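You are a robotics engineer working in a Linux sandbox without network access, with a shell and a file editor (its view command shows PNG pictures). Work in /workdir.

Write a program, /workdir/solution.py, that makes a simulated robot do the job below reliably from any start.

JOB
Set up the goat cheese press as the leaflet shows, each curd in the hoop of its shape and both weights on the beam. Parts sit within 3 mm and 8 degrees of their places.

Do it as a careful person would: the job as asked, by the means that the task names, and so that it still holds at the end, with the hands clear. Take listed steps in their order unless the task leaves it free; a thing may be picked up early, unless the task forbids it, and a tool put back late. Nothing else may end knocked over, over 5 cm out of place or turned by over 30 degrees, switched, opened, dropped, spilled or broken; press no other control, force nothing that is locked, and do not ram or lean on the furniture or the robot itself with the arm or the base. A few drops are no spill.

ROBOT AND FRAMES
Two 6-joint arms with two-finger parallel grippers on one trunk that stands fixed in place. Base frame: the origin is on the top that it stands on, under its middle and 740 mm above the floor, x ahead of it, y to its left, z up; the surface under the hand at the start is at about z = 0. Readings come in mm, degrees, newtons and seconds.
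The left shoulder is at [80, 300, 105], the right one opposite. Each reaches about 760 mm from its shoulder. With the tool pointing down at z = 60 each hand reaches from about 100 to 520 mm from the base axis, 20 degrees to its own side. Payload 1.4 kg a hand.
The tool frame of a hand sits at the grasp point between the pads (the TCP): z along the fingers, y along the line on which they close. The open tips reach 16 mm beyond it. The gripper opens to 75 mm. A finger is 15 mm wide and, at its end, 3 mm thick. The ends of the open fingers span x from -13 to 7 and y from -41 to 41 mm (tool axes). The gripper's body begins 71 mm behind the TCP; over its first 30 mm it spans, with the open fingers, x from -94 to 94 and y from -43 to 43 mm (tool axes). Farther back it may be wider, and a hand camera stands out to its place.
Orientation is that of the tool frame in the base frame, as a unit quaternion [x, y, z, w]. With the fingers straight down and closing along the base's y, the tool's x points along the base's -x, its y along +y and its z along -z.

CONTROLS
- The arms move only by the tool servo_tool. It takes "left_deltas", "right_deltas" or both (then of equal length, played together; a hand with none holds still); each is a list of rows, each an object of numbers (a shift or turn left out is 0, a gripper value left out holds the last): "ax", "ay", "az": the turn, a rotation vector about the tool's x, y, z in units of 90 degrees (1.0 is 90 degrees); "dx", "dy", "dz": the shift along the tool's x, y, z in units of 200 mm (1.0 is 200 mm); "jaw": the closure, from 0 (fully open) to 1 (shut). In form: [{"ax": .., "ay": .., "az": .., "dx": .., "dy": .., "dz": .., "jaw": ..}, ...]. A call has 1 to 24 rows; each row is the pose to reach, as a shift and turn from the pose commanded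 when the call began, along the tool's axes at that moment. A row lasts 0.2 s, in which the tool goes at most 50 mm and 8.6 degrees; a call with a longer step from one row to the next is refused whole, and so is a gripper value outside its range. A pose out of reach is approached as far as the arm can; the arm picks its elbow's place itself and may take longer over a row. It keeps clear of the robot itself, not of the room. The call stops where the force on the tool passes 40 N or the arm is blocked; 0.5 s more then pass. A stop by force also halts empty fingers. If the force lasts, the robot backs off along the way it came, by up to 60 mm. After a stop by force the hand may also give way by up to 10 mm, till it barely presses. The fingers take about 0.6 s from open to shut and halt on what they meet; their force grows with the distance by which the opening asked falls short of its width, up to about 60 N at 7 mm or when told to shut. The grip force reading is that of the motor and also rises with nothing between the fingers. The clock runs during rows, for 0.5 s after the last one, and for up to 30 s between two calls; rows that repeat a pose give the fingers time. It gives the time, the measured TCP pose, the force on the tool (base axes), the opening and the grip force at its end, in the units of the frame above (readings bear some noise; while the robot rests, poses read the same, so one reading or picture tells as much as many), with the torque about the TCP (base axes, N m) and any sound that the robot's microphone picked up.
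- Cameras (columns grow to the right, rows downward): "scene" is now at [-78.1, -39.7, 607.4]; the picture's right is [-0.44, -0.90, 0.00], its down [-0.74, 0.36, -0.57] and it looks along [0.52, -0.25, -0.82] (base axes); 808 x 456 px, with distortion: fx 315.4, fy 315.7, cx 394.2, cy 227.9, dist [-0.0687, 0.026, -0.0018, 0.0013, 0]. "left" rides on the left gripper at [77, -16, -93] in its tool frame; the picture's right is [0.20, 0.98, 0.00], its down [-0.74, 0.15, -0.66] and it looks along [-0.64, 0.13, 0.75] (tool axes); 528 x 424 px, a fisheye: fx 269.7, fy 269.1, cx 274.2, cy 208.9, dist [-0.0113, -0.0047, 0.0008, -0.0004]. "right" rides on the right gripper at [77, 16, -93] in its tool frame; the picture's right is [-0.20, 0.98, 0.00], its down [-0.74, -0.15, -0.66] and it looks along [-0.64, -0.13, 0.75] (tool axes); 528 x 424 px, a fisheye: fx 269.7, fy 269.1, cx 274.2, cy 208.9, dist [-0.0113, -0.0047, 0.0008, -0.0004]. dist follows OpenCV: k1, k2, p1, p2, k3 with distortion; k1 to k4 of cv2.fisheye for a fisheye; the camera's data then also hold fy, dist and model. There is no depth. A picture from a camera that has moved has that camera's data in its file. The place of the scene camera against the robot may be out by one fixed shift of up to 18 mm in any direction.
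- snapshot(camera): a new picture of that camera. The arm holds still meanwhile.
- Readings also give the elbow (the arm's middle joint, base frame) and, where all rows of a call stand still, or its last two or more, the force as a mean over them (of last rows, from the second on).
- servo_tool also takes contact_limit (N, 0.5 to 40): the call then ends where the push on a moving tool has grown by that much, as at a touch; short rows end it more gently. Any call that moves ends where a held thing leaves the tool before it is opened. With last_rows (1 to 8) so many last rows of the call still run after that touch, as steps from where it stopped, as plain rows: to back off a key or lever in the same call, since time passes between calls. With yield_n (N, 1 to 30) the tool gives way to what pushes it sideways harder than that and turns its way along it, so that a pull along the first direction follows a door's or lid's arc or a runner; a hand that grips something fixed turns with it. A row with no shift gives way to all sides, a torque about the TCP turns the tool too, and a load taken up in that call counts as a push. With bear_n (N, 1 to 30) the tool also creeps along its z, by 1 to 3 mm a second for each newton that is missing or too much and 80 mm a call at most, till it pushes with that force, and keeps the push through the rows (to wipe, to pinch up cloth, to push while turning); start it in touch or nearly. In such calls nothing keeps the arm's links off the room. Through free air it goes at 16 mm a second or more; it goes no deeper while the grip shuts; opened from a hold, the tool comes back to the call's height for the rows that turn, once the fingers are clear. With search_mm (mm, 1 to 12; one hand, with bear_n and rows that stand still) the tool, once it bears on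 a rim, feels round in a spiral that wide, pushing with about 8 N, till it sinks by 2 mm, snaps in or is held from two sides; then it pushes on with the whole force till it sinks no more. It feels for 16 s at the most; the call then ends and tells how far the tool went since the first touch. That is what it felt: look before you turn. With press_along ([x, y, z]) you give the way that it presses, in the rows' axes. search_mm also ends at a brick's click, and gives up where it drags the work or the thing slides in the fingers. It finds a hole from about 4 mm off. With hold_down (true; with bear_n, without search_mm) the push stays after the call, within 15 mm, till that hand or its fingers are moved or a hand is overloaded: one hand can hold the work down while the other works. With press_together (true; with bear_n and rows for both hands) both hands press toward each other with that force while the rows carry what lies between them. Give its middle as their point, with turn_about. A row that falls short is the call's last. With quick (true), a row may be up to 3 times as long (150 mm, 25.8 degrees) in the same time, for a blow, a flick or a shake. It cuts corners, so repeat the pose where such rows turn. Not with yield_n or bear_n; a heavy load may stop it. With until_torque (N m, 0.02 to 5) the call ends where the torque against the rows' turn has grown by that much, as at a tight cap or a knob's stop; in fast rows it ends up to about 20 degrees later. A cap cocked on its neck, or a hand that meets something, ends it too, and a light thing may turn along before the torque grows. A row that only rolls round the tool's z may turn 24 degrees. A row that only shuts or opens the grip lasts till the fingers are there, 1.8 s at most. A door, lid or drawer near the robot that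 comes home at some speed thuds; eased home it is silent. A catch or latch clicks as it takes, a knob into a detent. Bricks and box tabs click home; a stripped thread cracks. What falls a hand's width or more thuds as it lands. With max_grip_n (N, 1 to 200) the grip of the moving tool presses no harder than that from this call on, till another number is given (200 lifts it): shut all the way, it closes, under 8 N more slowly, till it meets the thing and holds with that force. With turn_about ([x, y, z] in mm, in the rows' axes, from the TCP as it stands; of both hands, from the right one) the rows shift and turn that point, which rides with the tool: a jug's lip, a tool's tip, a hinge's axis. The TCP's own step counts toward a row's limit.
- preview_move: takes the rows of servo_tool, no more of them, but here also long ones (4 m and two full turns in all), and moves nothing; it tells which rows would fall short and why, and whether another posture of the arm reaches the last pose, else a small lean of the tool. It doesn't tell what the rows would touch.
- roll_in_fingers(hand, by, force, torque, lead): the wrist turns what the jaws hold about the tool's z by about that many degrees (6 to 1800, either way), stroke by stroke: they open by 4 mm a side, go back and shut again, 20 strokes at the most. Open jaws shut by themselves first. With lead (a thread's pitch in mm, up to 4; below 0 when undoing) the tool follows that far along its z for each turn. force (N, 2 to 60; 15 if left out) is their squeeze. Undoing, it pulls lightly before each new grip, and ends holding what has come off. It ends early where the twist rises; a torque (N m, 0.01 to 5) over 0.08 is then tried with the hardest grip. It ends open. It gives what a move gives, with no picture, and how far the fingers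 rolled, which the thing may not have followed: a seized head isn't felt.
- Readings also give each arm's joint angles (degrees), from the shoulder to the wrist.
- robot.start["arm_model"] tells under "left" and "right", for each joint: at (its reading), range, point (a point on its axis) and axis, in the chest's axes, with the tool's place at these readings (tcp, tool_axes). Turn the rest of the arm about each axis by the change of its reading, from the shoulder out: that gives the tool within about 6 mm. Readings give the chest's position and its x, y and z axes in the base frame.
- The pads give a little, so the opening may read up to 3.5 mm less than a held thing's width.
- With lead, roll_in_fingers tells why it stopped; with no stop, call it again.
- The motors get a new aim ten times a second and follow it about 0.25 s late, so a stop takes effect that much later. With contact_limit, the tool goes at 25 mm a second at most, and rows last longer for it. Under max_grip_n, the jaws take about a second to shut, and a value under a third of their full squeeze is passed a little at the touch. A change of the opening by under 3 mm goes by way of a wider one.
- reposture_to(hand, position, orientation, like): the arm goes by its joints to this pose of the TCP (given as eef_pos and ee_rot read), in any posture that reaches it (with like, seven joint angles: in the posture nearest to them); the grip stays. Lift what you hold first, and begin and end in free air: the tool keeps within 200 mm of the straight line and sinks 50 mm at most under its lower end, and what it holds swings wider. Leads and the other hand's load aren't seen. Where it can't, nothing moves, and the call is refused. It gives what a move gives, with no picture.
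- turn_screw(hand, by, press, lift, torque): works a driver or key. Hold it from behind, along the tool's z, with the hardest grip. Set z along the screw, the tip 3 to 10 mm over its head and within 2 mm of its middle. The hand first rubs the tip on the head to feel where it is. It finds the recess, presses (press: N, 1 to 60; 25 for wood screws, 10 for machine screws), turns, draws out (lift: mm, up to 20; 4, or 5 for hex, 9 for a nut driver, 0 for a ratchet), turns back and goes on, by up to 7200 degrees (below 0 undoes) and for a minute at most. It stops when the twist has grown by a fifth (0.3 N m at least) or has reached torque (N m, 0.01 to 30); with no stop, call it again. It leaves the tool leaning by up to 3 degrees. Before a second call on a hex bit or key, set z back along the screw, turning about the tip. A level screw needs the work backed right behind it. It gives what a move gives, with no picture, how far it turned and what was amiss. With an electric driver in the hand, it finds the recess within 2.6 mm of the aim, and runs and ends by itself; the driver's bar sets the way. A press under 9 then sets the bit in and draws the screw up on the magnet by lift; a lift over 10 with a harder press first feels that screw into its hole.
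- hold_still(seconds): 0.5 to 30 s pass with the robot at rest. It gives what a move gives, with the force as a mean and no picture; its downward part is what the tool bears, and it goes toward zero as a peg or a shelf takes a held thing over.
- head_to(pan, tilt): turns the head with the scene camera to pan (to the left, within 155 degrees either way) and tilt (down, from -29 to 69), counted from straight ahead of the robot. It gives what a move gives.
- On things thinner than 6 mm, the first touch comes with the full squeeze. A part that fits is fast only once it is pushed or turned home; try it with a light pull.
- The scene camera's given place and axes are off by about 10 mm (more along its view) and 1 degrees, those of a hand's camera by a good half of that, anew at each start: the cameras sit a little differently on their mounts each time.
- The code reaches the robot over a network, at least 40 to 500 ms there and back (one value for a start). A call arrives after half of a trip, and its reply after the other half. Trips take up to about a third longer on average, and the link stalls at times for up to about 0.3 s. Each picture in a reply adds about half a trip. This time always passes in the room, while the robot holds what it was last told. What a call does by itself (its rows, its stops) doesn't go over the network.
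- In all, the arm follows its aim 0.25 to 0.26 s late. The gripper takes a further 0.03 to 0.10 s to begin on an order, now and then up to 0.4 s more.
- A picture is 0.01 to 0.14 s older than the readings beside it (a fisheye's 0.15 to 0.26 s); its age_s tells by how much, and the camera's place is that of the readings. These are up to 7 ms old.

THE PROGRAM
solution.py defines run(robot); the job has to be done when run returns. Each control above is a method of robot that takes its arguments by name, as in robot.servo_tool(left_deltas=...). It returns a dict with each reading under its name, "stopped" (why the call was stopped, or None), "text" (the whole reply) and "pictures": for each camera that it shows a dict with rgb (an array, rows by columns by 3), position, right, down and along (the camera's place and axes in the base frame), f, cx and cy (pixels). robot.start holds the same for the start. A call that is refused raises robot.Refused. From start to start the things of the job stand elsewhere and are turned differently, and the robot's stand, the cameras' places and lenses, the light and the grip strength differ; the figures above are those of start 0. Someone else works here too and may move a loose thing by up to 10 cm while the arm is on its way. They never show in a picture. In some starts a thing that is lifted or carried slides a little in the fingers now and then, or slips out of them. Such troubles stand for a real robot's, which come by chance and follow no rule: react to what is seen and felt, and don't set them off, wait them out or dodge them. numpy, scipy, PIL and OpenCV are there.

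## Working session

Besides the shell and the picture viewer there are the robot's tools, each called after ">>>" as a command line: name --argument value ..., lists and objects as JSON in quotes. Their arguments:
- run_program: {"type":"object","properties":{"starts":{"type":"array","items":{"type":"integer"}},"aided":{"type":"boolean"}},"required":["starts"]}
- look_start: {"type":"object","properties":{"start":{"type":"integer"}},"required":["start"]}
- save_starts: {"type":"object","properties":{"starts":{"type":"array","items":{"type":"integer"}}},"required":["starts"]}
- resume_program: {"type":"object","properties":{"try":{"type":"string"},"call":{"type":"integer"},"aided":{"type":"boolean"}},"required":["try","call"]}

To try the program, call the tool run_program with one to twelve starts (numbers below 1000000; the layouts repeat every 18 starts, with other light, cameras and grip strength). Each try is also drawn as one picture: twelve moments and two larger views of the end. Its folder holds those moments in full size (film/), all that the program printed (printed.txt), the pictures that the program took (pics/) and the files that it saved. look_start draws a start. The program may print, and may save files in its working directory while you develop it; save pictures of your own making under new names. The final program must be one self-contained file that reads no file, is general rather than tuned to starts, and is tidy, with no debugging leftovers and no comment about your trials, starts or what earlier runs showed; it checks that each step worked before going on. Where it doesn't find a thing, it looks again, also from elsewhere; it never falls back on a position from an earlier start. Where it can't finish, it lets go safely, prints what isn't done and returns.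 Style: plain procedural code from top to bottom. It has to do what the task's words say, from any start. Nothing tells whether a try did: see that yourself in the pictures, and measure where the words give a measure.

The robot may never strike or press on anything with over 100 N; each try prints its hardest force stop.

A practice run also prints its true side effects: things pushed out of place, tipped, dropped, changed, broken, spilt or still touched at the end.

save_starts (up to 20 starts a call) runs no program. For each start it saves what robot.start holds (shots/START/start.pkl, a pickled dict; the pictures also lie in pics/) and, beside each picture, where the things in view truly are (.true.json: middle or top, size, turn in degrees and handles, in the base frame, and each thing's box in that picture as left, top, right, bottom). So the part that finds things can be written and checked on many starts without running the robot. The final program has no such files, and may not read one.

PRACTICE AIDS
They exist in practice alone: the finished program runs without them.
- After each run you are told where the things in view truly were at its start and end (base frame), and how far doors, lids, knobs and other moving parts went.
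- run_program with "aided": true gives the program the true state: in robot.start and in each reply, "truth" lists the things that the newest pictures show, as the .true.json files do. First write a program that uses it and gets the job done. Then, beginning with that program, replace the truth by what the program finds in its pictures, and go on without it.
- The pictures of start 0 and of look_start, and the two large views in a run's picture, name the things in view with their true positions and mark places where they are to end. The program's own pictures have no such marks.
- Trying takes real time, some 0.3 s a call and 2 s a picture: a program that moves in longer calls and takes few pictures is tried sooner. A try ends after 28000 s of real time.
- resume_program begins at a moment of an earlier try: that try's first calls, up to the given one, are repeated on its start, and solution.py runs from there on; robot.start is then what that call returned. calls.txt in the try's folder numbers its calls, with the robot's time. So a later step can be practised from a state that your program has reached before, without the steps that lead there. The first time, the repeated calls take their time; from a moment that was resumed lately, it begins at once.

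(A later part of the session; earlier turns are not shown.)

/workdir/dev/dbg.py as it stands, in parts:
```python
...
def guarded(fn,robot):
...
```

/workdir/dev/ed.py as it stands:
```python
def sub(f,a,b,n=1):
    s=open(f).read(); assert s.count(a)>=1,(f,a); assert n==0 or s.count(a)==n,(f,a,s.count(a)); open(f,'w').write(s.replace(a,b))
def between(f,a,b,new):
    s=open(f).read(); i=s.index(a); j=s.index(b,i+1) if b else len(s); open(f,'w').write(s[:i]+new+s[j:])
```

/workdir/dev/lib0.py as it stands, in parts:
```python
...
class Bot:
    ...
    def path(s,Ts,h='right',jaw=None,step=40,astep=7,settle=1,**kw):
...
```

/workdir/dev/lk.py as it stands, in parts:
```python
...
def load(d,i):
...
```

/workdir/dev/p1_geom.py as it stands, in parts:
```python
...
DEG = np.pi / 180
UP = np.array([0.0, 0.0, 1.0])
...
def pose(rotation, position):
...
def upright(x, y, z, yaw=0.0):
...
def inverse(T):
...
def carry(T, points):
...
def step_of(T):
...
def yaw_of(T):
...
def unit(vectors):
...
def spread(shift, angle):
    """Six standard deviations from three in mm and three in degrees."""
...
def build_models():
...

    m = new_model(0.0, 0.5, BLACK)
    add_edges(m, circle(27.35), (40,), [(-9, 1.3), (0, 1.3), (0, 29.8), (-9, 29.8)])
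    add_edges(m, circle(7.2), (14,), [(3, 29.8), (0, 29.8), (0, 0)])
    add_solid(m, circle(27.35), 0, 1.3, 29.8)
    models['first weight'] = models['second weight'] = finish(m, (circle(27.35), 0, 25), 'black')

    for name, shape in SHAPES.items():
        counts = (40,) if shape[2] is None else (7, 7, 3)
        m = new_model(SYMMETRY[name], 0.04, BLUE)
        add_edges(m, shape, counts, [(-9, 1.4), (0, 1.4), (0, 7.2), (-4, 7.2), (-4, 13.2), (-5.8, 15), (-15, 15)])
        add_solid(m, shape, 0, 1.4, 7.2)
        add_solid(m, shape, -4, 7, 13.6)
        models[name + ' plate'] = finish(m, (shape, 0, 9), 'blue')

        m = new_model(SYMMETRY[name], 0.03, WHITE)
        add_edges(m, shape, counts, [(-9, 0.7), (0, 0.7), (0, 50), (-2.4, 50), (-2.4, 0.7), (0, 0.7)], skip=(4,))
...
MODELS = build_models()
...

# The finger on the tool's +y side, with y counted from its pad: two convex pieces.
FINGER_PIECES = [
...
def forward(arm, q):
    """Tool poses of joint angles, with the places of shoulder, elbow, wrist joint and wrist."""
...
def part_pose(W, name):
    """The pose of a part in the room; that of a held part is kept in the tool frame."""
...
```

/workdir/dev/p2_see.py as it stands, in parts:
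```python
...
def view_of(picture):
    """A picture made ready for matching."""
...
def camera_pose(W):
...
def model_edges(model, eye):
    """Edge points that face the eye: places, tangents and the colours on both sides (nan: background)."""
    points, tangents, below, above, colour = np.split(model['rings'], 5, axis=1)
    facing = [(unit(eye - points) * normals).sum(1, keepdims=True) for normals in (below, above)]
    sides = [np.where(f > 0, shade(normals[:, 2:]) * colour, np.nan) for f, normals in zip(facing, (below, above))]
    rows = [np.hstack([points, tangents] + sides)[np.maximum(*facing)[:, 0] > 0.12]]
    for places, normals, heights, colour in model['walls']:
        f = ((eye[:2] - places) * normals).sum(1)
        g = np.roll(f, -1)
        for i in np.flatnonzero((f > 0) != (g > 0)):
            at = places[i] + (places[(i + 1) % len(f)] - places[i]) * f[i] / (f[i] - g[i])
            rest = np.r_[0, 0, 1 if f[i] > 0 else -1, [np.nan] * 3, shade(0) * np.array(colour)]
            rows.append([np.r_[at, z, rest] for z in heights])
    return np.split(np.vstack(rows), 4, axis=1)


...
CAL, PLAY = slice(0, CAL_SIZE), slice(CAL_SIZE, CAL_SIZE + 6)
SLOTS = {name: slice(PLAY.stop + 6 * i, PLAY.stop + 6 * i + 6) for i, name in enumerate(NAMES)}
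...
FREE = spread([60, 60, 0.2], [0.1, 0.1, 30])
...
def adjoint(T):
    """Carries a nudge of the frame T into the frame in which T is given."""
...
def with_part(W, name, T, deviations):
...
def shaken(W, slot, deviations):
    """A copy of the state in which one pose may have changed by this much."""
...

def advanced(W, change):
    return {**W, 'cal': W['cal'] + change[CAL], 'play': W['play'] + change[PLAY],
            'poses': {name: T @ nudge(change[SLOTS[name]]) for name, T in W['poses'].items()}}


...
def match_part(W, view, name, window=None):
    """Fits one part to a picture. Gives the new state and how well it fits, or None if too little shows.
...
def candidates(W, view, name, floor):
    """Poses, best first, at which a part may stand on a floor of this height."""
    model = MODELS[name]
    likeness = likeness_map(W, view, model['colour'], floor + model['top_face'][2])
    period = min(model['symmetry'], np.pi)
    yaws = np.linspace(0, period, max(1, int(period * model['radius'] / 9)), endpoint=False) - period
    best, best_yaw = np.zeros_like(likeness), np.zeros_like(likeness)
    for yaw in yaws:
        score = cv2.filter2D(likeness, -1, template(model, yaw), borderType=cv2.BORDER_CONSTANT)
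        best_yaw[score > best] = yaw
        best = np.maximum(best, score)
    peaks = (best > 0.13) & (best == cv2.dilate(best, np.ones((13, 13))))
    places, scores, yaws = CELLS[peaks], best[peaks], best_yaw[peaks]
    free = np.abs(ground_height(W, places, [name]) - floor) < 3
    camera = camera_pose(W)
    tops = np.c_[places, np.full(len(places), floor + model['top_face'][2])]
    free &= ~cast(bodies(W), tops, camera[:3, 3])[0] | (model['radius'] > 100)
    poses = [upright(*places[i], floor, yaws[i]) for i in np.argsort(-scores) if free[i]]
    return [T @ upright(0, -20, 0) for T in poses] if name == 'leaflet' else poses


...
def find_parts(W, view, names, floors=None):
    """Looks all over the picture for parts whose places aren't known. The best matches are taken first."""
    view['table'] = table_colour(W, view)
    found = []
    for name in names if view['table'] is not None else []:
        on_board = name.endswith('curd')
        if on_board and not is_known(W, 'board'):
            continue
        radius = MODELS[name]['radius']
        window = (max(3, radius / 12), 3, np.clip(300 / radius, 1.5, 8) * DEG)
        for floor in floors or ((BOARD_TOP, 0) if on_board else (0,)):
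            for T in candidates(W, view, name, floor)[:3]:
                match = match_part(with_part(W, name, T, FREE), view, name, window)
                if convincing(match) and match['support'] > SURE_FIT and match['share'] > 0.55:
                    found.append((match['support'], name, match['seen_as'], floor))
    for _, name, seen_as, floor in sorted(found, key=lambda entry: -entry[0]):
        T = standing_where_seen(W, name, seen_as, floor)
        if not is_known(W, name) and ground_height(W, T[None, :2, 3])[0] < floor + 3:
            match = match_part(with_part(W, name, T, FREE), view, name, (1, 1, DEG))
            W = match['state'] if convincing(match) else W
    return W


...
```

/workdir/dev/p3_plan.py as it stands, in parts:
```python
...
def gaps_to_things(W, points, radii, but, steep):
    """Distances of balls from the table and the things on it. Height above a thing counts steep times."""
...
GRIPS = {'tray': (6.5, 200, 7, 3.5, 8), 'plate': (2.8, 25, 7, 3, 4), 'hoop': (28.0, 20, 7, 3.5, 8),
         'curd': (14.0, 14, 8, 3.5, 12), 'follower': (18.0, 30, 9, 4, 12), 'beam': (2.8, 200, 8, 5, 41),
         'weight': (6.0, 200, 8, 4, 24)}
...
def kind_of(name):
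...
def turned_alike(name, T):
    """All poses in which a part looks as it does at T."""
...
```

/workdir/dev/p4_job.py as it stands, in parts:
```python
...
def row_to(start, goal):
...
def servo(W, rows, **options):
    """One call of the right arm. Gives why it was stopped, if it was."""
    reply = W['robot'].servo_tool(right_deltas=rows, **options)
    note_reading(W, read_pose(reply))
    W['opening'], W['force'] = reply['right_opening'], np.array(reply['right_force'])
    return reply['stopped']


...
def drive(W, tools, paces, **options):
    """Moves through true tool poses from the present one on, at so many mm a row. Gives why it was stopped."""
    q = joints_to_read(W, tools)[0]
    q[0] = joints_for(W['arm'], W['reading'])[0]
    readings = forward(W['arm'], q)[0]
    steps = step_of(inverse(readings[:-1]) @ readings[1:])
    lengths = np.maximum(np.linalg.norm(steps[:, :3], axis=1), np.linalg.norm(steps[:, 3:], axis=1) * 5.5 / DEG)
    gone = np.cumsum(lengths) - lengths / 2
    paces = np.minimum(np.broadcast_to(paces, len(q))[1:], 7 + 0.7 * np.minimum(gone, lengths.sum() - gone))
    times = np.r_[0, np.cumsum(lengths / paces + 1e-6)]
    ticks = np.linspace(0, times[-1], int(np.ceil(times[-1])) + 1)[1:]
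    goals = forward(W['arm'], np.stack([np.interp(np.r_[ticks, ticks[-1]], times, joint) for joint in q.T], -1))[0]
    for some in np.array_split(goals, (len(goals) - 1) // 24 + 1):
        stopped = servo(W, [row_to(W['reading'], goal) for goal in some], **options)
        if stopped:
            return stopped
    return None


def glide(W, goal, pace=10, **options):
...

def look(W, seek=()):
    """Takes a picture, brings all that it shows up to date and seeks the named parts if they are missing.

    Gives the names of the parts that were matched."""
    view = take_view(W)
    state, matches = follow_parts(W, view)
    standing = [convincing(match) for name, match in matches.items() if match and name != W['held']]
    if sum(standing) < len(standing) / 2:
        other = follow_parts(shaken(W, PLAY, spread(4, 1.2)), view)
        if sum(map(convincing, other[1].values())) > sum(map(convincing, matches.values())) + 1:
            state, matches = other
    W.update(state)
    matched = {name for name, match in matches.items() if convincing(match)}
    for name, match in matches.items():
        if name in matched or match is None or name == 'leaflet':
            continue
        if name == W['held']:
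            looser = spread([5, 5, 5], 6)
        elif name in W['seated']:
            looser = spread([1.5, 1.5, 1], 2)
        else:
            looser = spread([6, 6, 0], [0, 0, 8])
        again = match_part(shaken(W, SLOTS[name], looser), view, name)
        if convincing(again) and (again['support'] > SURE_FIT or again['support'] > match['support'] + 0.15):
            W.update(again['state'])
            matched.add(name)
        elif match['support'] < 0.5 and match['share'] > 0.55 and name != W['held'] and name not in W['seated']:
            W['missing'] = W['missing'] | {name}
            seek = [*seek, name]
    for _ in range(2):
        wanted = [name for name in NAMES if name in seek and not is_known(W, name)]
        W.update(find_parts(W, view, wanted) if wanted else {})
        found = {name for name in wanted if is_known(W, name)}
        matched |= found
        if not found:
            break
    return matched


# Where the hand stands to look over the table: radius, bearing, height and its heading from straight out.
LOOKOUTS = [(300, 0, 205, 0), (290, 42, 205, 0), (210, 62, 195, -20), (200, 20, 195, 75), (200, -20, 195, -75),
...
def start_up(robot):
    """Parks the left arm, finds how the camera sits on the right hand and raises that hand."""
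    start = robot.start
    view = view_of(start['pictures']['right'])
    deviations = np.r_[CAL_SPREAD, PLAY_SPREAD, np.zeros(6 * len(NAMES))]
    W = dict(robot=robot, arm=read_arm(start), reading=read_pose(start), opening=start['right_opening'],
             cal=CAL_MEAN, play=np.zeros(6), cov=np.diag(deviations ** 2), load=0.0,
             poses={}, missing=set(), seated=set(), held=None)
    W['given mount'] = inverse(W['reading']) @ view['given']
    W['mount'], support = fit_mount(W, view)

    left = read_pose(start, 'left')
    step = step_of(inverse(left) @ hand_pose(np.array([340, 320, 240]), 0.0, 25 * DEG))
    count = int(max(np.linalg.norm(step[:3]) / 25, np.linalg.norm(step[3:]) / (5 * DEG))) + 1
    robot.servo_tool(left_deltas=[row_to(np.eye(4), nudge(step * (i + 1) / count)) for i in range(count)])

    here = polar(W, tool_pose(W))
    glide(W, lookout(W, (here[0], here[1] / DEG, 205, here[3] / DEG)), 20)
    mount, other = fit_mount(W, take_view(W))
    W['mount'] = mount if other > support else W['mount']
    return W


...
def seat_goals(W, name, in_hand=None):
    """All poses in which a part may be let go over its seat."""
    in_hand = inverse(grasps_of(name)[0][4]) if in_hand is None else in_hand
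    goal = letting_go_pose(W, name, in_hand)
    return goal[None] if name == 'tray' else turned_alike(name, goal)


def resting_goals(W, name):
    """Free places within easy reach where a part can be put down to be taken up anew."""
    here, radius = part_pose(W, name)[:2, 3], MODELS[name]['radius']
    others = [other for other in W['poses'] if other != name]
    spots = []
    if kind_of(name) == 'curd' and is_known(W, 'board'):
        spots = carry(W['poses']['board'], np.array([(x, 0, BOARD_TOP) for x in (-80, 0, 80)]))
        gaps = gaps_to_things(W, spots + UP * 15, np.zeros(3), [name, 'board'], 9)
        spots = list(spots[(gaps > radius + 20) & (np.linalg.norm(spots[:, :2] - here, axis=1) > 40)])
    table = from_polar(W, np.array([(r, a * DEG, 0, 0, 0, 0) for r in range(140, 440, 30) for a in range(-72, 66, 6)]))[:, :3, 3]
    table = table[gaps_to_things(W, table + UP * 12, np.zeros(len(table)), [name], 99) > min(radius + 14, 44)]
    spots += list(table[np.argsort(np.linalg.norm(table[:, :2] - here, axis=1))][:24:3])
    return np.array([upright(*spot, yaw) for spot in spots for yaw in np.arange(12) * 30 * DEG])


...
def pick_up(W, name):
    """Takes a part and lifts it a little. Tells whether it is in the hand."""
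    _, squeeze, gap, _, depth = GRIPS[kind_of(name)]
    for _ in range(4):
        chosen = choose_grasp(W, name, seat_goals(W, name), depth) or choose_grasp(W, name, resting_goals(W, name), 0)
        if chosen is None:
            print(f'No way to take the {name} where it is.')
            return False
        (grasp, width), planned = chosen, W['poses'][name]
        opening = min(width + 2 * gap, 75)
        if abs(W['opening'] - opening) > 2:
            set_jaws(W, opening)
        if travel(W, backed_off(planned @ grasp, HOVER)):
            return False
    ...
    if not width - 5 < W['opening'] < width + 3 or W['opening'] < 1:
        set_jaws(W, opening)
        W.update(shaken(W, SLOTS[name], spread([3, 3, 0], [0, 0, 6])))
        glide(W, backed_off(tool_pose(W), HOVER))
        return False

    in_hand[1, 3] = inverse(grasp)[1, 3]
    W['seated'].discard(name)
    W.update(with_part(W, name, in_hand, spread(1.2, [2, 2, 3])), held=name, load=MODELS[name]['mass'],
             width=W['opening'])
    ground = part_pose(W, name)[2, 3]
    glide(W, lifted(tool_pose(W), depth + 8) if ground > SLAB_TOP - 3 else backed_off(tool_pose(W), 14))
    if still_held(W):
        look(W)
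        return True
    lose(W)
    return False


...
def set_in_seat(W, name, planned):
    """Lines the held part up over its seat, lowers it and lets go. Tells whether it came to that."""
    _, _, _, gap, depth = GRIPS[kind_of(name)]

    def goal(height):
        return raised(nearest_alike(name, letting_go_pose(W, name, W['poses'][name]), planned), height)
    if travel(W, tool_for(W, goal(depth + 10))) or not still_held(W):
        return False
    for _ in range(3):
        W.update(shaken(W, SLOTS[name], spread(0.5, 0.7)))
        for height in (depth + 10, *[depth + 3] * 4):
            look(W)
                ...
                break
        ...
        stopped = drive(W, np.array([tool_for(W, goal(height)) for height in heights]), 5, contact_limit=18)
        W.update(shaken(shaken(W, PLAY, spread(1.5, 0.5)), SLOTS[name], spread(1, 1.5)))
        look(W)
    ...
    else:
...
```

View /workdir/v/a.png

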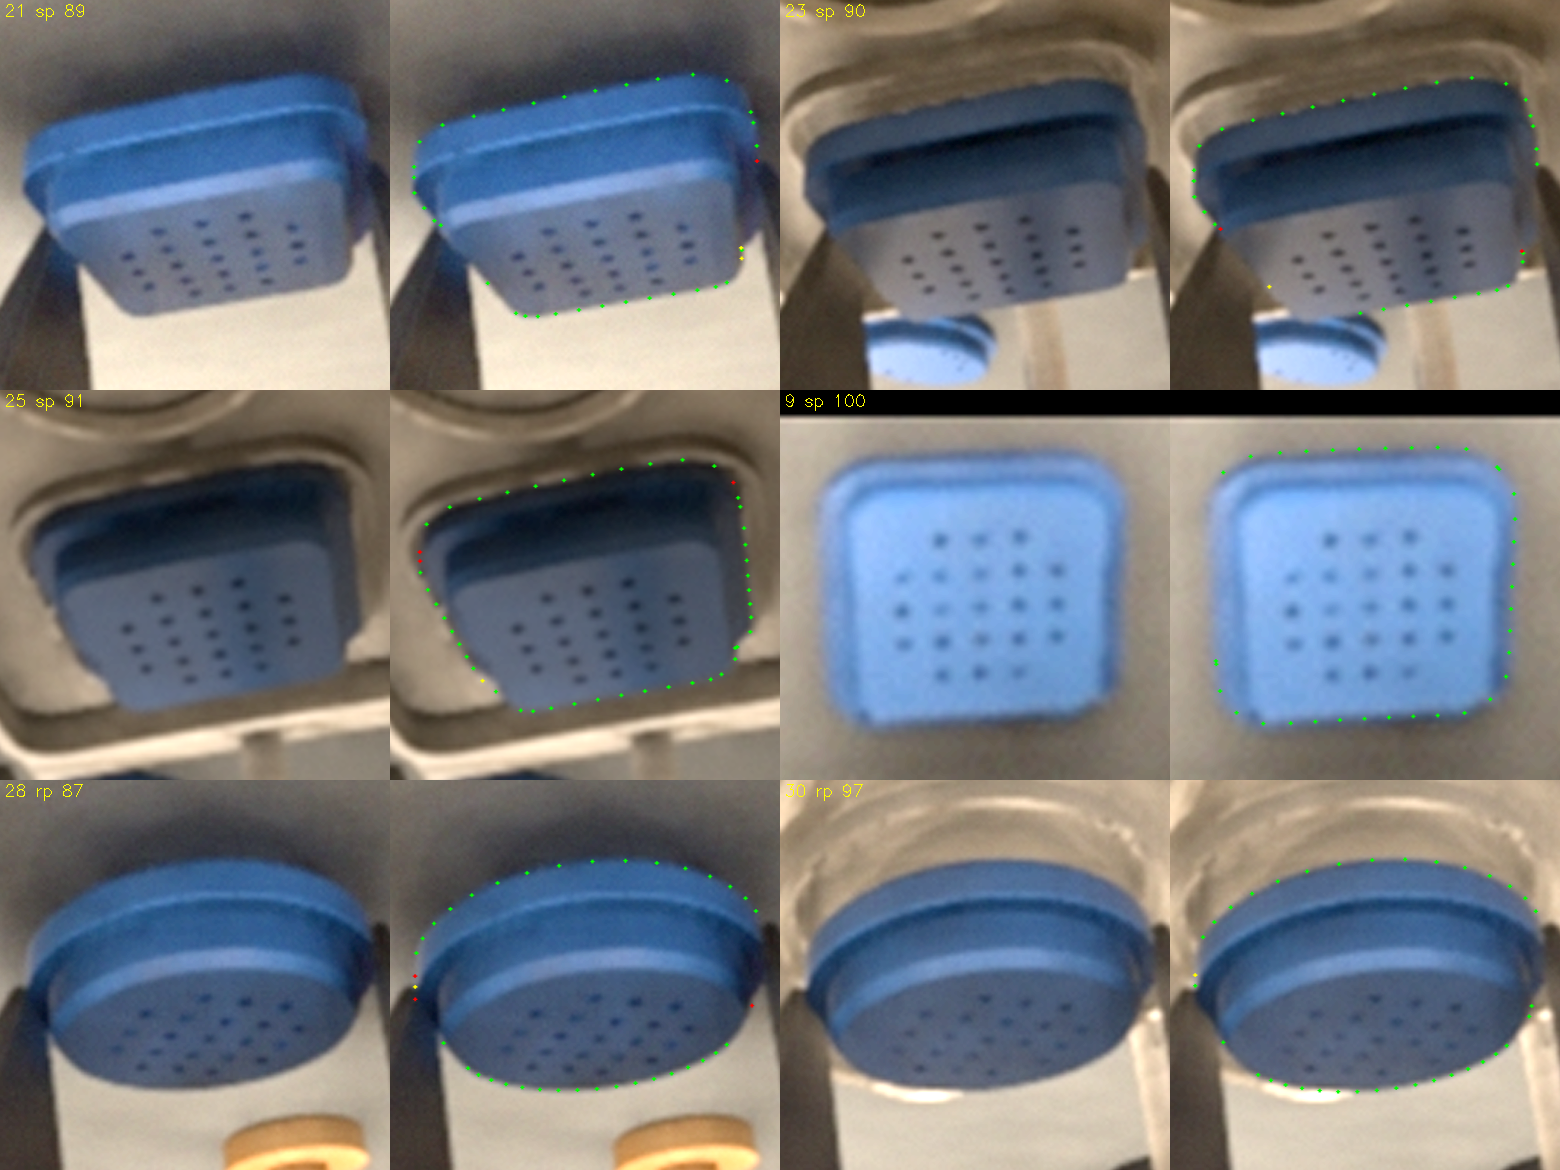

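```bash
cd /workdir/dev; python3 - <<'E'
from ed import *
sub('p2_see.py',"[:, 0] > 0.12]]","[:, 0] > 0.06]]")
sub('p1_geom.py',"counts = (40,) if shape[2] is None else (7, 7, 3)","counts = (48,) if shape[2] is None else (8, 8, 4)")
sub('p2_see.py',"""    poses = [upright(*places[i], floor, yaws[i]) for i in np.argsort(-scores) if free[i]]
    return [T @ upright(0, -20, 0) for T in poses] if name == 'leaflet' else poses
""","""    poses = [upright(*places[i], floor, yaws[i]) for i in np.argsort(-scores) if free[i]][:3]
    if name == 'tray':
        return poses + [T @ upright(0, 0, 0, np.pi) for T in poses]
    return [T @ upright(0, -20, 0) for T in poses] if name == 'leaflet' else poses
""")
sub('p2_see.py',"for T in candidates(W, view, name, floor)[:3]:","for T in candidates(W, view, name, floor):")
sub('p2_see.py','''def advanced(W''','''def slid(W, shift, angle):
    """A copy of the state in which the held part may have slid and turned between the pads."""
    cov, slot = W['cov'].copy(), SLOTS[W['held']]
    about = adjoint(inverse(W['poses'][W['held']]) @ pose(np.eye(3), PINCH))
    cov[slot, slot] += about @ np.diag(spread([shift, shift / 5, shift], [angle * 0.6, angle, angle * 0.4]) ** 2) @ about.T
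    return {**W, 'cov': cov}


def advanced(W''')
sub('p1_geom.py',"# The finger on the tool's +y","PINCH = np.array([0.5, 0.0, 12.0])\n# The finger on the tool's +y")
sub('p4_job.py',"""    goals = forward(W['arm'], np.stack([np.interp(np.r_[ticks, ticks[-1]], times, joint) for joint in q.T], -1))[0]
    for some in np.array_split(goals, (len(goals) - 1) // 24 + 1):
        stopped = servo(W, [row_to(W['reading'], goal) for goal in some], **options)
        if stopped:
            return stopped
    return None
""","""    goals = forward(W['arm'], np.stack([np.interp(np.r_[ticks, ticks[-1]], times, joint) for joint in q.T], -1))[0]
    start = readings[0]
    for some in np.array_split(goals, (len(goals) - 1) // 24 + 1):
        stopped, start = servo(W, [row_to(start, goal) for goal in some], **options), some[-1]
        if stopped or np.linalg.norm((W['reading'] - start)[:3, 3]) > 20:
            return stopped or 'fell short'
    return None
""")
sub('p4_job.py',"""    reply = W['robot'].servo_tool(right_deltas=rows, **options)
""","""    try:
        reply = W['robot'].servo_tool(right_deltas=rows, **options)
    except W['robot'].Refused as refusal:
        return str(refusal)
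""")
sub('p4_job.py',"""            looser = spread([5, 5, 5], 6)
        elif name in W['seated']:
            looser = spread([1.5, 1.5, 1], 2)
        else:
            looser = spread([6, 6, 0], [0, 0, 8])
        again = match_part(shaken(W, SLOTS[name], looser), view, name)
""","""            looser = slid(W, 5, 7)
        elif name in W['seated']:
            looser = shaken(W, SLOTS[name], spread([1.5, 1.5, 1], 2))
        else:
            looser = shaken(W, SLOTS[name], spread([6, 6, 0], [0, 0, 8]))
        again = match_part(looser, view, name)
        steep = unit(camera_pose(W)[:3, 3] - part_pose(W, name)[:3, 3])[2] > 0.5
""")
sub('p4_job.py',"match['share'] > 0.55 and name != W['held']","match['share'] > 0.55 and steep and name != W['held']")
sub('p4_job.py',"    return goal[None] if name == 'tray' else turned_alike(name, goal)\n","    return turned_alike(name, goal)\n")
sub('p4_job.py',"""    W.update(with_part(W, name, in_hand, spread(1.2, [2, 2, 3])), held=name, load=MODELS[name]['mass'],
             width=W['opening'])
""","""    W.update(with_part(W, name, in_hand, spread(0.3, [0.5, 0.5, 2])), held=name, load=MODELS[name]['mass'],
             width=W['opening'], origin=W['poses'][name])
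    W.update(slid(W, 1.2, 2))
""")
sub('p4_job.py',"""        W.update(shaken(W, SLOTS[name], spread(0.5, 0.7)))
""","""        W.update(slid(W, 1, 2))
""")
sub('p4_job.py',"""W.update(shaken(shaken(W, PLAY, spread(1.5, 0.5)), SLOTS[name], spread(1, 1.5)))""","""W.update(slid(shaken(W, PLAY, spread(1.5, 0.5)), 1, 2))""")
sub('p4_job.py',"""    return np.array([upright(*spot, yaw) for spot in spots for yaw in np.arange(12) * 30 * DEG])
""","""    goals = np.array([upright(*spot, yaw) for spot in spots for yaw in np.arange(12) * 30 * DEG] + [W['origin']])
    skin = carry(goals, MODELS[name]['skin'][::2] + UP * 6).reshape(-1, 3)
    gaps = np.minimum(gaps_to_things(W, skin, np.zeros(len(skin)), [name], 9), np.hypot(*(skin - W['arm']['foot']).T[:2]) - 70)
    return goals[np.r_[gaps.reshape(len(goals), -1).min(1)[:-1] > 8, True]]
""")
sub('p4_job.py',"""    _, squeeze, gap, _, depth = GRIPS[kind_of(name)]
    for _ in range(4):
""","""    _, squeeze, gap, _, depth = GRIPS[kind_of(name)]
    for _ in range(4):
        W['origin'] = W['poses'][name]
""")
sub('p4_job.py',"""             width=W['opening'], origin=W['poses'][name])""","""             width=W['opening'])""")
sub('p4_job.py',"    others = [other for other in W['poses'] if other != name]\n","")
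E
cat > ../solution.py <<'E'
import os; os.environ['OMP_NUM_THREADS']='1'; os.environ['OPENBLAS_NUM_THREADS']='1'
import sys; sys.path.insert(0,'/workdir/dev')
import dbg
def run(robot):
    dbg.guarded(dbg.J.run,robot)
E
cat > t_tray.py <<'E'
from lk import *
import glob
for d,ii in (('006_start0',(1,2,3,4,8,9,12)),('006_start1',(1,2,3,4,8,9,12,13))):
  for i in ii:
    L=load(d,i); W=L['post']; view=view_of(L['pic']); T=W['poses']['tray']
    print(d,i,[round(match_part(with_part(W,'tray',T@upright(0,0,0,a),FREE*.02),view,'tray',(1,1,DEG))['support'],2) for a in (0,np.pi)],round(yaw_of(T)/DEG))
W=load('006_start1',15)['post']
for i in (15,16,17):
    L=load('006_start1',i); view=view_of(L['pic']); W={**W,'reading':L['post']['reading']}
    for s in ((1,2),(5,7)):
        m=match_part(slid(W,*s),view,'tray'); P=m['state']['poses']['tray']; P0=W['poses']['tray']
        print(i,s,round(m['support'],2),round(m['surprise']),step_of(inverse(pose(np.eye(3),PINCH))@P@inverse(P0)@pose(np.eye(3),PINCH)).round(3)*[1,1,1,57,57,57])
E
python3 t_tray.py
```

```text
006_start0 1 [np.float64(0.79), np.float64(0.75)] -96
006_start0 2 [np.float64(0.89), np.float64(0.82)] -91
006_start0 3 [np.float64(0.85), np.float64(0.82)] -91
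006_start0 4 [np.float64(0.91), np.float64(0.84)] -91
006_start0 8 [np.float64(0.93), np.float64(0.82)] -91
006_start0 9 [np.float64(0.9), np.float64(0.81)] -91
006_start0 12 [np.float64(0.88), np.float64(0.82)] -91
006_start1 1 [np.float64(0.96), np.float64(0.88)] -89
006_start1 2 [np.float64(0.97), np.float64(0.89)] -88
006_start1 3 [np.float64(0.94), np.float64(0.88)] -88
006_start1 4 [np.float64(0.94), np.float64(0.88)] -88
006_start1 8 [np.float64(1.0), np.float64(0.89)] -88
006_start1 9 [np.float64(0.95), np.float64(0.86)] -88
006_start1 12 [np.float64(0.96), np.float64(0.91)] -88
006_start1 13 [np.float64(0.8), np.float64(0.76)] -88
15 (1, 2) 0.79 1 [-1.272  0.182 -0.889 -0.399 -0.114 -0.171]
15 (5, 7) 0.8 0 [-0.854  0.225 -1.052 -0.456 -0.114 -0.114]
16 (1, 2) 0.8 10 [-0.545  0.254  2.688 -1.938 -0.342 -0.114]
16 (5, 7) 0.79 1 [-0.714  0.288  3.668 -1.482 -0.342 -0.171]
17 (1, 2) 0.75 5 [-0.493  0.219  2.403  1.197  0.228  0.   ]
17 (5, 7) 0.78 3 [-3.477  0.175  3.89   1.995  3.192  3.135]
```

```bash
cd /workdir/dev; python3 - <<'E'
from ed import *
sub('p4_job.py','''def look(W, seek=()):''','''def check_tray_ends(W, view):
    """Only its rings tell the tray's ends apart, so each picture adds its vote on which way round it lies."""
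    both = [match_part(with_part(W, 'tray', W['poses']['tray'] @ upright(0, 0, 0, yaw), FREE / 30), view, 'tray')
            for yaw in (0, np.pi)]
    if None not in both:
        W['tray votes'] += both[0]['support'] - both[1]['support']
        if W['tray votes'] < 0:
            W.update({**both[1]['state'], 'tray votes': -W['tray votes']})


def look(W, seek=()):''')
sub('p4_job.py','''        if not found:
            break
    return matched
''','''        if not found:
            break
    if 'tray' in matched - W['seated'] - {W['held']}:
        check_tray_ends(W, view)
    return matched
''')
sub('p4_job.py',"    W['given mount'] = inverse","    W['tray votes'] = 0.0\n    W['given mount'] = inverse")
E
(timeout 3000 top -b -d 60 -n 40 > /tmp/top.txt &)
```

```text
(no output)
```

>>> run_program --starts '[0,1,2]' --aided true

```text
start 0: the program ran to its end; ended at 237 s after 134 calls; force stops 0; side effects: none; picture: runs/007_start0/film.png
truly, at the start (base frame, mm): cheese press base middle [310.0, -290.0, 76.0], turned -96.0 degrees; whey tray middle [452.0, -115.0, 8.0], turned -89.0 degrees; round drain plate middle [244.0, -54.0, 8.0], turned -67.0 degrees; round cheese hoop middle [137.0, -471.0, 25.0], turned -114.0 degrees; round curd middle [317.0, -724.0, 23.0], turned -87.0 degrees; round follower middle [337.0, 66.0, 20.0], turned -71.0 degrees; oval drain plate middle [239.0, -512.0, 8.0], turned -73.0 degrees; oval cheese hoop middle [231.0, 61.0, 25.0], turned -82.0 degrees; oval curd middle [402.0, -730.0, 23.0], turned -103.0 degrees; oval follower middle [352.0, -586.0, 20.0], turned -73.0 degrees; square drain plate middle [355.0, -68.0, 8.0], turned -84.0 degrees; square cheese hoop middle [357.0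, -502.0, 25.0], turned -96.0 degrees; square curd middle [232.0, -719.0, 23.0], turned -90.0 degrees; square follower middle [316.0, 176.0, 20.0], turned -109.0 degrees; press beam middle [436.0, -454.0, 20.0], turned -87.0 degrees; iron weight middle [459.0, 63.0, 16.0], turned -102.0 degrees
truly, at the end (base frame, mm): cheese press base middle [310.0, -290.0, 76.0], turned -96.0 degrees; whey tray middle [310.0, -290.0, 30.0], turned -96.0 degrees; round drain plate middle [244.0, -54.0, 8.0], turned -67.0 degrees; round cheese hoop middle [137.0, -471.0, 25.0], turned -114.0 degrees; round curd middle [317.0, -724.0, 23.0], turned -87.0 degrees; round follower middle [337.0, 66.0, 20.0], turned -71.0 degrees; oval cheese hoop middle [231.0, 61.0, 25.0], turned -82.0 degrees; square drain plate middle [301.0, -368.0, 34.0], turned 174.0 degrees; square cheese hoop middle [357.0, -502.0, 25.0], turned -96.0 degrees; square curd middle [232.0, -719.0, 23.0], turned -90.0 degrees; square follower middle [316.0, 176.0, 20.0], turned -109.0 degrees; press beam middle [436.0, -454.0, 20.0], turned -87.0 degrees; iron weight middle [459.0, 63.0, 16.0], turned -102.0 degrees; iron weight middle [528.0, -298.0, 16.0], turned -107.0 degrees; cheese press leaflet middle [690.0, -133.0, 133.0], turned -90.0 degrees
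tray True [0.9 0.5 0.3 -0.3] call 41
square plate False [4.7 -0.0 0.3 -0.4] call 132
Not done: square plate, round plate, oval plate, square hoop, round hoop, oval hoop, square curd, round curd, oval curd, square follower, round follower, oval follower, beam, first weight, second weight
real 497 sim 236.9 calls 134 looks 36

start 1: the program ran to its end; ended at 503 s after 273 calls; force stops 0; side effects: none; picture: runs/007_start1/film.png
truly, at the start (base frame, mm): cheese press base middle [279.0, -271.0, 76.0], turned -85.0 degrees; whey tray middle [450.0, -101.0, 8.0], turned -87.0 degrees; round drain plate middle [257.0, -45.0, 8.0], turned -85.0 degrees; round cheese hoop middle [255.0, -622.0, 25.0], turned -103.0 degrees; round curd middle [437.0, -707.0, 23.0], turned -77.0 degrees; round follower middle [263.0, 81.0, 20.0], turned -96.0 degrees; oval drain plate middle [161.0, -508.0, 8.0], turned -79.0 degrees; oval cheese hoop middle [187.0, 33.0, 25.0], turned -88.0 degrees; oval curd middle [522.0, -698.0, 23.0], turned -93.0 degrees; oval follower middle [334.0, -601.0, 20.0], turned -99.0 degrees; square drain plate middle [340.0, -38.0, 8.0], turned -90.0 degrees; square cheese hoop middle [311.0, -522.0, 25.0], turned -82.0 degrees; square curd middle [353.0, -717.0, 23.0], turned -80.0 degrees; square follower middle [271.0, 173.0, 20.0], turned -118.0 degrees; press beam middle [439.0, -421.0, 20.0], turned -92.0 degrees; iron weight middle [444.0, 95.0, 16.0], turned -56.0 degrees
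truly, at the end (base frame, mm): cheese press base middle [279.0, -271.0, 76.0], turned -85.0 degrees; whey tray middle [278.0, -271.0, 30.0], turned -85.0 degrees; round drain plate middle [152.0, -391.0, 8.0], turned 41.0 degrees; round follower middle [263.0, 81.0, 20.0], turned -96.0 degrees; oval cheese hoop middle [202.0, 42.0, 25.0], turned -89.0 degrees; oval follower middle [334.0, -601.0, 20.0], turned -99.0 degrees; square drain plate middle [286.0, -349.0, 34.0], turned -174.0 degrees; square cheese hoop middle [311.0, -522.0, 25.0], turned -82.0 degrees; square follower middle [271.0, 173.0, 20.0], turned -118.0 degrees; press beam middle [439.0, -421.0, 20.0], turned -92.0 degrees; iron weight middle [444.0, 95.0, 16.0], turned -56.0 degrees; iron weight middle [527.0, -440.0, 16.0], turned -62.0 degrees; cheese press leaflet middle [648.0, -56.0, 133.0], turned -98.0 degrees
tray True [0.5 -0.6 0.9 -0.4] call 39
square plate True [2.4 1.2 0.7 0.5] call 65
round plate False [230.3 -25.5 0.0 0.0] call 271
Not done: round plate, oval plate, square hoop, round hoop, oval hoop, square curd, round curd, oval curd, square follower, round follower, oval follower, beam, first weight, second weight
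real 1092 sim 503.1 calls 273 looks 82

start 2: the program ran to its end; ended at 357 s after 160 calls; force stops 0; side effects: none; picture: runs/007_start2/film.png
truly, at the start (base frame, mm): cheese press base middle [317.0, -296.0, 76.0], turned -90.0 degrees; whey tray middle [455.0, -119.0, 8.0], turned -93.0 degrees; round drain plate middle [159.0, -110.0, 8.0], turned -97.0 degrees; round cheese hoop middle [199.0, -617.0, 25.0], turned -51.0 degrees; round follower middle [265.0, 51.0, 20.0], turned -90.0 degrees; oval drain plate middle [187.0, -435.0, 8.0], turned -78.0 degrees; oval cheese hoop middle [176.0, 62.0, 25.0], turned -108.0 degrees; oval curd middle [497.0, -751.0, 23.0], turned -111.0 degrees; oval follower middle [325.0, -608.0, 20.0], turned -82.0 degrees; square drain plate middle [337.0, -60.0, 8.0], turned -91.0 degrees; square cheese hoop middle [330.0, -511.0, 25.0], turned -76.0 degrees; square follower middle [369.0, 117.0, 20.0], turned -88.0 degrees; press beam middle [443.0, -437.0, 20.0], turned -84.0 degrees; iron weight middle [467.0, 111.0, 16.0], turned -104.0 degrees; iron weight middle [560.0, -409.0, 16.0], turned -114.0 degrees; curd board middle [414.0, -734.0, 4.0], turned -102.0 degrees
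truly, at the end (base frame, mm): cheese press base middle [317.0, -296.0, 76.0], turned -90.0 degrees; whey tray middle [318.0, -295.0, 30.0], turned -90.0 degrees; round drain plate middle [318.0, -216.0, 34.0], turned -180.0 degrees; round cheese hoop middle [199.0, -617.0, 25.0], turned -51.0 degrees; round follower middle [265.0, 51.0, 20.0], turned -90.0 degrees; oval cheese hoop middle [176.0, 62.0, 25.0], turned -108.0 degrees; square drain plate middle [318.0, -372.0, 34.0], turned -180.0 degrees; square curd middle [331.0, -717.0, 23.0], turned -98.0 degrees; square follower middle [369.0, 117.0, 20.0], turned -88.0 degrees; press beam middle [443.0, -437.0, 20.0], turned -84.0 degrees; iron weight middle [467.0, 111.0, 16.0], turned -104.0 degrees; iron weight middle [560.0, -409.0, 16.0], turned -114.0 degrees; cheese press leaflet middle [660.0, -120.0, 133.0], turned -82.0 degrees
tray True [0.0 0.6 0.4 0.0] call 43
square plate True [0.9 0.3 0.9 -0.5] call 72
round plate False [6.1 -25.7 0.0 0.0] call 159
Not done: round plate, oval plate, square hoop, round hoop, oval hoop, square curd, round curd, oval curd, square follower, round follower, oval follower, beam, first weight, second weight
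real 710 sim 357.0 calls 160 looks 50
```

```bash
cd /workdir; grep -A12 -m3 "^top" /tmp/top.txt | cut -c1-100 | tail -28; awk '/put_in_place square plate/{p=1} p' runs/007_start0/dbg.txt | cut -c1-200 | head -90
```

```text
--
top - 15:49:36 up  1:35,  0 users,  load average: 0.17, 0.25, 0.28
Tasks: 90 total, 3 running, 87 sleep, 0 d-sleep, 0 stopped, 0 zombie
%Cpu(s):  3.8 us,  0.8 sy,  0.0 ni, 94.7 id,  0.0 wa,  0.0 hi,  0.0 si,  0.5 st 
MiB Mem :   3984.8 total,   3300.7 free,    562.4 used,    340.8 buff/cache     
MiB Swap:      0.0 total,      0.0 free,      0.0 used.   3422.4 avail Mem 

  PID USER      PR  NI    VIRT    RES    SHR S  %CPU  %MEM     TIME+ COMMAND
 2424 agent     20   0  504292 123528  51388 R   3.3   3.0   0:01.96 python3.13
 2414 agent     20   0  504336 123712  51432 R   2.8   3.0   0:01.68 python3.13
 2432 agent     20   0  489868 106652  48856 S   1.2   2.6   0:00.75 python3.13
  441 root      20   0   21208  15472   5544 S   0.6   0.4   0:26.20 python3.13
    1 root      10 -10   69740  16160  10068 S   0.5   0.4   0:21.67 process_a+
  677 root      20   0       0      0      0 I   0.4   0.0   0:23.73 kdamond.0
--
top - 15:50:36 up  1:36,  0 users,  load average: 1.40, 0.65, 0.42
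Tasks: 90 total, 3 running, 87 sleep, 0 d-sleep, 0 stopped, 0 zombie
%Cpu(s): 50.3 us,  1.3 sy,  0.0 ni, 48.3 id,  0.0 wa,  0.0 hi,  0.0 si,  0.2 st 
MiB Mem :   3984.8 total,   3314.8 free,    544.7 used,    344.3 buff/cache     
MiB Swap:      0.0 total,      0.0 free,      0.0 used.   3440.1 avail Mem 

  PID USER      PR  NI    VIRT    RES    SHR S  %CPU  %MEM     TIME+ COMMAND
 2414 agent     20   0  505672 126032  52240 S  35.3   3.1   0:22.88 python3.13
 2432 agent     20   0  492024 112444  52344 S  35.1   2.8   0:21.85 python3.13
 2424 agent     20   0  494820 113696  52200 R  31.1   2.8   0:20.64 python3.13
  677 root      20   0       0      0      0 I   0.6   0.0   0:24.07 kdamond.0
  441 root      20   0   21208  15472   5544 R   0.5   0.4   0:26.53 python3.13
    1 root      10 -10   69460  15920  10068 S   0.4   0.4   0:21.91 process_a+
put_in_place square plate (call 41, real 216s)
pick_up square plate (call 41, real 216s)
  #42 t96 2r 0.0mm 0.11599999999999999 {'max_grip_n': 200} -> [260.2 -290.6 84.3] F [-0.3 0.5 -0.1] op 66.6 0.0 
travel  (call 42, real 218s)
  #43 t102 17r 122.5mm   -> [250.3 -224.8 187.7] F [-2.4 -0.7 -3.0] op 66.6 0.0 
  #44 t106 16r 217.0mm   -> [331.5 -74.1 54.8] F [-0.2 -0.8 0.7] op 66.6 0.0 
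travel -> None
 L14 tra79/2 rf89/1 bea96/1 bas79/2 sp98/1 fw95/2 sw79/2   play [-0.3 0.1 -0.1] tool [336.7 -80.9 58.1]
  #46 t109 6r 39.1mm  {'contact_limit': 18} -> [348.1 -73.2 19.1] F [-1.6 -0.9 0.8] op 66.6 0.0 
 L15 tra77/1 rf80/2 sp92/2 bas!64/2 sw87/3 fw95/1 bea100/3   play [0.0 0.4 -0.0] tool [353.2 -80.3 22.5]
  #48 t110 2r 3.9mm   -> [352.3 -72.7 17.3] F [-1.7 -1.5 1.2] op 66.6 0.1 
  #49 t111 2r 1.1mm   -> [352.0 -72.4 17.4] F [-0.5 -0.1 -0.9] op 66.6 0.2 
  #50 t112 2r 0.9mm   -> [350.5 -73.8 17.1] F [0.7 2.8 -0.1] op 66.6 0.0 
  #51 t114 2r 0.0mm 1.0 {'max_grip_n': 25} -> [350.7 -73.3 17.3] F [0.5 0.8 0.1] op 50.8 21.7 
  #52 t115 3r 16.1mm   -> [341.9 -74.3 29.9] F [1.0 0.6 -2.1] op 50.8 21.3 
 L16 rf86/4 tra78/1 bas70/12 fw91/3 sp77/0 bea99/1 sw81/1 rp100/6   play [-0.4 -0.2 0.5] tool [348.3 -82.3 32.2]
    sp vs seat [45.4 298.0 -13.8] [0.4 11.9] inhand [4.8 -0.1 20.5]  | truth z [12.0, 27.0] tilt 0 err [-0.3 0.7 -0.5 -1.2]
pick_up -> True
set_in_seat square plate (call 53, real 255s)
travel  (call 53, real 255s)
  #54 t127 21r 195.9mm   -> [375.5 -237.1 135.3] F [3.1 2.1 1.4] op 50.8 21.5 
  #55 t132 20r 163.9mm   -> [303.5 -362.8 60.0] F [0.2 0.1 0.5] op 50.8 20.8 
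travel -> None
 L17 bea99/2 tra!55/3 rh76/5 boa95/5 sp84/1 sc91/1 bas68/2 rc78/0 op100/0   play [0.2 -0.2 0.7] tool [309.0 -373.4 62.0]
    sp vs seat [-0.7 0.3 15.7] [0.1 0.2] inhand [4.6 -0.2 20.9] [-0.1 -0.4 -0.3] | truth z [42.0, 58.0] tilt 1 err [0.6 -2.0 -1.0 -1.0]
  #57 t134 2r 8.0mm   -> [303.6 -362.8 52.3] F [-1.1 -0.2 -0.5] op 50.8 21.4 
  #58 t135 2r 0.8mm   -> [304.0 -363.0 51.2] F [-1.1 0.7 -1.0] op 50.8 21.6 
  #59 t136 2r 1.2mm   -> [303.6 -364.3 53.2] F [-0.2 0.3 -0.4] op 50.8 21.6 
 L18 bea98/1 tra!54/3 rh73/6 sp86/0 boa96/3 bas69/2 rc79/1 sc84/1 op96/0   play [0.1 -0.2 0.5] tool [309.5 -374.7 54.8]
    sp vs seat [-0.2 -1.1 8.6] [0.2 0.0] inhand [4.6 -0.3 20.8] [-0.0 -0.4 -0.3] | truth z [35.0, 51.0] tilt 1 err [-0.0 -2.3 -1.1 -0.2]
  #61 t138 2r 1.3mm   -> [303.9 -363.3 52.2] F [-1.1 -0.1 0.7] op 50.8 21.3 
  #62 t138 2r 0.3mm   -> [304.6 -363.1 51.7] F [2.6 -1.0 0.7] op 50.8 21.1 
  #63 t139 2r 1.1mm   -> [303.2 -363.6 52.3] F [-0.6 0.0 -0.2] op 50.8 21.7 
 L19 bea98/1 tra!52/12 rh78/5 sp86/0 boa95/3 bas70/1 sc89/1 rc79/1 op97/0   play [-0.0 -0.3 0.5] tool [308.6 -374.5 54.2]
    sp vs seat [-0.9 -0.9 8.0] [0.2 -0.1] inhand [4.6 -0.3 20.8] [-0.0 -0.3 -0.3] | truth z [34.0, 50.0] tilt 1 err [0.2 -2.1 -0.7 -0.3]
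  #65 t141 2r 1.2mm   -> [304.5 -363.5 52.2] F [-2.1 -0.3 -0.6] op 50.8 21.8 
  #66 t142 2r 0.7mm   -> [302.5 -362.6 51.1] F [1.2 0.2 -0.3] op 50.8 21.4 
  #67 t143 2r 1.8mm   -> [304.0 -362.7 51.9] F [-2.7 -0.8 -0.4] op 50.8 21.7 
 L20 bea98/3 tra!50/3 rh74/6 sp85/0 boa98/2 bas72/1 rc80/1 sc86/1 op97/0   play [-0.3 -0.4 0.9] tool [309.4 -374.2 53.7]
    sp vs seat [-0.2 -0.5 7.6] [0.2 -0.2] inhand [4.6 -0.3 20.8] [-0.0 -0.3 -0.2] | truth z [33.0, 50.0] tilt 1 err [-0.2 -1.7 -1.1 -0.3]
  #69 t146 3r 7.3mm  {'contact_limit': 18} -> [304.6 -362.7 46.2] F [0.8 -0.1 0.5] op 50.8 20.9 
 L21 bea99/1 tra!58/13 rh87/6 sp89/0 sc77/2 bas68/1 boa96/2 rc79/1 op100/0   play [-0.7 -0.3 0.8] tool [309.7 -374.6 48.2]
    sp vs seat [0.2 -0.8 2.4] [0.5 -0.0] inhand [4.5 -0.2 20.4] [-0.4 -0.7 -0.2] | truth z [28.0, 44.0] tilt 1 err [0.1 -1.9 -0.3 -0.2]
  #71 t147 2r 0.0mm 0.2426666666666667 {'max_grip_n': 200} -> [304.1 -363.6 45.8] F [2.2 -0.6 0.9] op 56.7 0.2 
set_in_seat -> True
  #72 t149 6r 48.2mm   -> [307.1 -340.3 88.0] F [-0.7 -0.7 -0.8] op 56.7 0.1 
 L22 bea98/1 tra+75/26 rh84/4 bas79/1 op96/0 rc79/0 sp96/1 boa98/2 sh78/7 sc87/0   play [-0.1 -0.4 0.7] tool [311.2 -350.7 89.6]
    sp vs seat [-1.3 -2.9 0.3] [0.3 -0.2] | truth z [26.0, 41.0] tilt 0 err [-1.0 -1.7 -0.4 -0.0]
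pick_up square plate (call 73, real 344s)
  #74 t151 2r 0.0mm 0.11599999999999999 {'max_grip_n': 200} -> [306.7 -339.7 87.8] F [1.8 -0.5 1.0] op 65.9 0.1 
travel  (call 74, real 347s)
  #75 t153 7r 7.1mm   -> [308.0 -341.3 81.1] F [0.5 0.5 1.1] op 65.9 0.0 
travel -> None
 L23 bea98/0 tra70/1 rc84/1 rh79/7 bas75/1 sh91/2 sp88/3 op95/1 boa100/2 sc87/0   play [0.1 -0.1 0.6] tool [312.4 -350.5 82.4]
    sp vs seat [-1.4 -3.8 -0.1] [0.0 0.1] | truth z [26.0, 41.0] tilt 0 err [-1.1 -2.3 -0.8 0.2]
  #77 t156 6r 40.8mm  {'contact_limit': 18} -> [304.6 -363.3 46.6] F [1.1 0.5 0.5] op 65.9 0.1 
 L24 bea99/2 tra!59/3 rc83/0 rh86/4 sp93/8 boa95/1 sh95/1 sc89/1 op100/0   play [0.5 -0.1 0.6] tool [309.0 -372.6 48.1]
    sp vs seat [-1.4 -4.1 -0.1] [0.3 -0.3] | truth z [26.0, 41.0] tilt 0 err [-1.0 -2.7 -0.8 -0.1]
  #79 t158 2r 4.0mm   -> [305.1 -366.8 44.9] F [0.0 0.7 0.0] op 65.9 0.1 
  #80 t160 2r 0.0mm 1.0 {'max_grip_n': 25} -> [305.8 -367.4 44.4] F [-0.1 0.5 -0.7] op 59.5 22.1 
  #81 t160 2r 0.0mm 0.11599999999999999 {'max_grip_n': 200} -> [305.8 -367.4 44.4] F [-0.1 0.5 0.0] op 66.8 0.0 
  #82 t162 6r 44.1mm   -> [309.3 -344.2 81.1] F [-2.7 -0.9 -0.8] op 66.8 0.0 
pick_up -> False
pick_up square plate (call 82, real 372s)
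travel  (call 82, real 372s)
  #83 t164 2r 2.6mm   -> [307.2 -342.6 80.5] F [1.1 0.7 -0.3] op 66.8 0.1 
travel -> None
 L25 tra69/3 bea98/1 rc81/1 rh76/7 bas81/1 sh88/3 sp88/0 op95/0 boa97/2 sc87/1   play [-0.2 0.2 0.9] tool [312.0 -352.2 81.8]
    sp vs seat [-1.6 -4.3 -0.1] [0.2 -0.1] | truth z [26.0, 41.0] tilt 0 err [-1.4 -2.7 -0.8 0.1]
  #85 t167 6r 39.4mm  {'contact_limit': 18} -> [302.6 -361.7 47.4] F [1.5 0.6 0.2] op 66.8 0.0 
 L26 bea98/1 tra!59/3 rc82/0 sp92/6 rh89/4 boa98/1 sh92/1 sc87/1 op97/0   play [0.4 -0.1 0.5] tool [307.1 -371.1 48.9]
    sp vs seat [-1.5 -4.9 -0.1] [0.3 -0.3] | truth z [26.0, 41.0] tilt 0 err [-1.3 -3.3 -0.8 -0.2]
  #87 t168 2r 6.5mm   -> [304.3 -367.2 44.6] F [-0.9 -0.2 0.4] op 66.8 0.0 
  #88 t170 2r 0.0mm 1.0 {'max_grip_n': 25} -> [304.6 -367.6 44.0] F [1.9 0.9 0.8] op 59.6 22.2 
  #89 t171 2r 0.0mm 0.11599999999999999 {'max_grip_n': 200} -> [304.6 -367.5 44.0] F [0.7 1.4 0.2] op 66.8 0.0 
  #90 t173 6r 44.0mm   -> [308.5 -343.3 80.6] F [-0.5 -1.3 0.1] op 66.8 0.0 
pick_up -> False
pick_up square plate (call 90, real 391s)
travel  (call 90, real 391s)
  #91 t174 2r 1.3mm   -> [307.7 -342.6 80.4] F [0.7 0.4 -0.1] op 66.8 0.0 
travel -> None
 L27 bea98/1 tra69/9 rc78/1 rh81/5 bas84/2 sh88/3 sp92/1 boa98/1 op95/0 sc89/0   play [-0.1 0.3 0.9] tool [312.4 -352.2 81.6]
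    sp vs seat [-2.0 -4.2 -0.1] [0.3 0.2] | truth z [26.0, 41.0] tilt 0 err [-0.1 -2.5 -0.8 -0.7]
  #93 t177 6r 39.4mm  {'contact_limit': 18} -> [303.3 -361.9 46.7] F [0.5 0.6 0.7] op 66.8 0.0 
 L28 tra!55/6 bea98/1 rc84/1 rh89/4 sp95/3 boa96/1 sh90/1 sc90/1 op100/0   play [0.4 0.1 0.5] tool [308.0 -371.2 48.2]
    sp vs seat [-2.0 -4.7 -0.1] [0.3 -0.1] | truth z [26.0, 41.0] tilt 0 err [-0.2 -3.0 -0.8 -1.1]
  #95 t179 2r 5.5mm   -> [303.7 -367.8 44.8] F [0.2 0.1 0.4] op 66.8 0.1 
  #96 t180 2r 0.0mm 1.0 {'max_grip_n': 25} -> [303.6 -368.0 44.8] F [-0.6 -0.9 0.4] op 59.6 22.8 
  #97 t182 2r 0.0mm 0.11599999999999999 {'max_grip_n': 200} -> [303.6 -367.9 44.7] F [0.2 -0.8 -0.3] op 66.8 0.1 
  #98 t184 6r 43.9mm   -> [305.7 -344.1 79.9] F [-0.6 0.1 -1.6] op 66.8 0.1 
```

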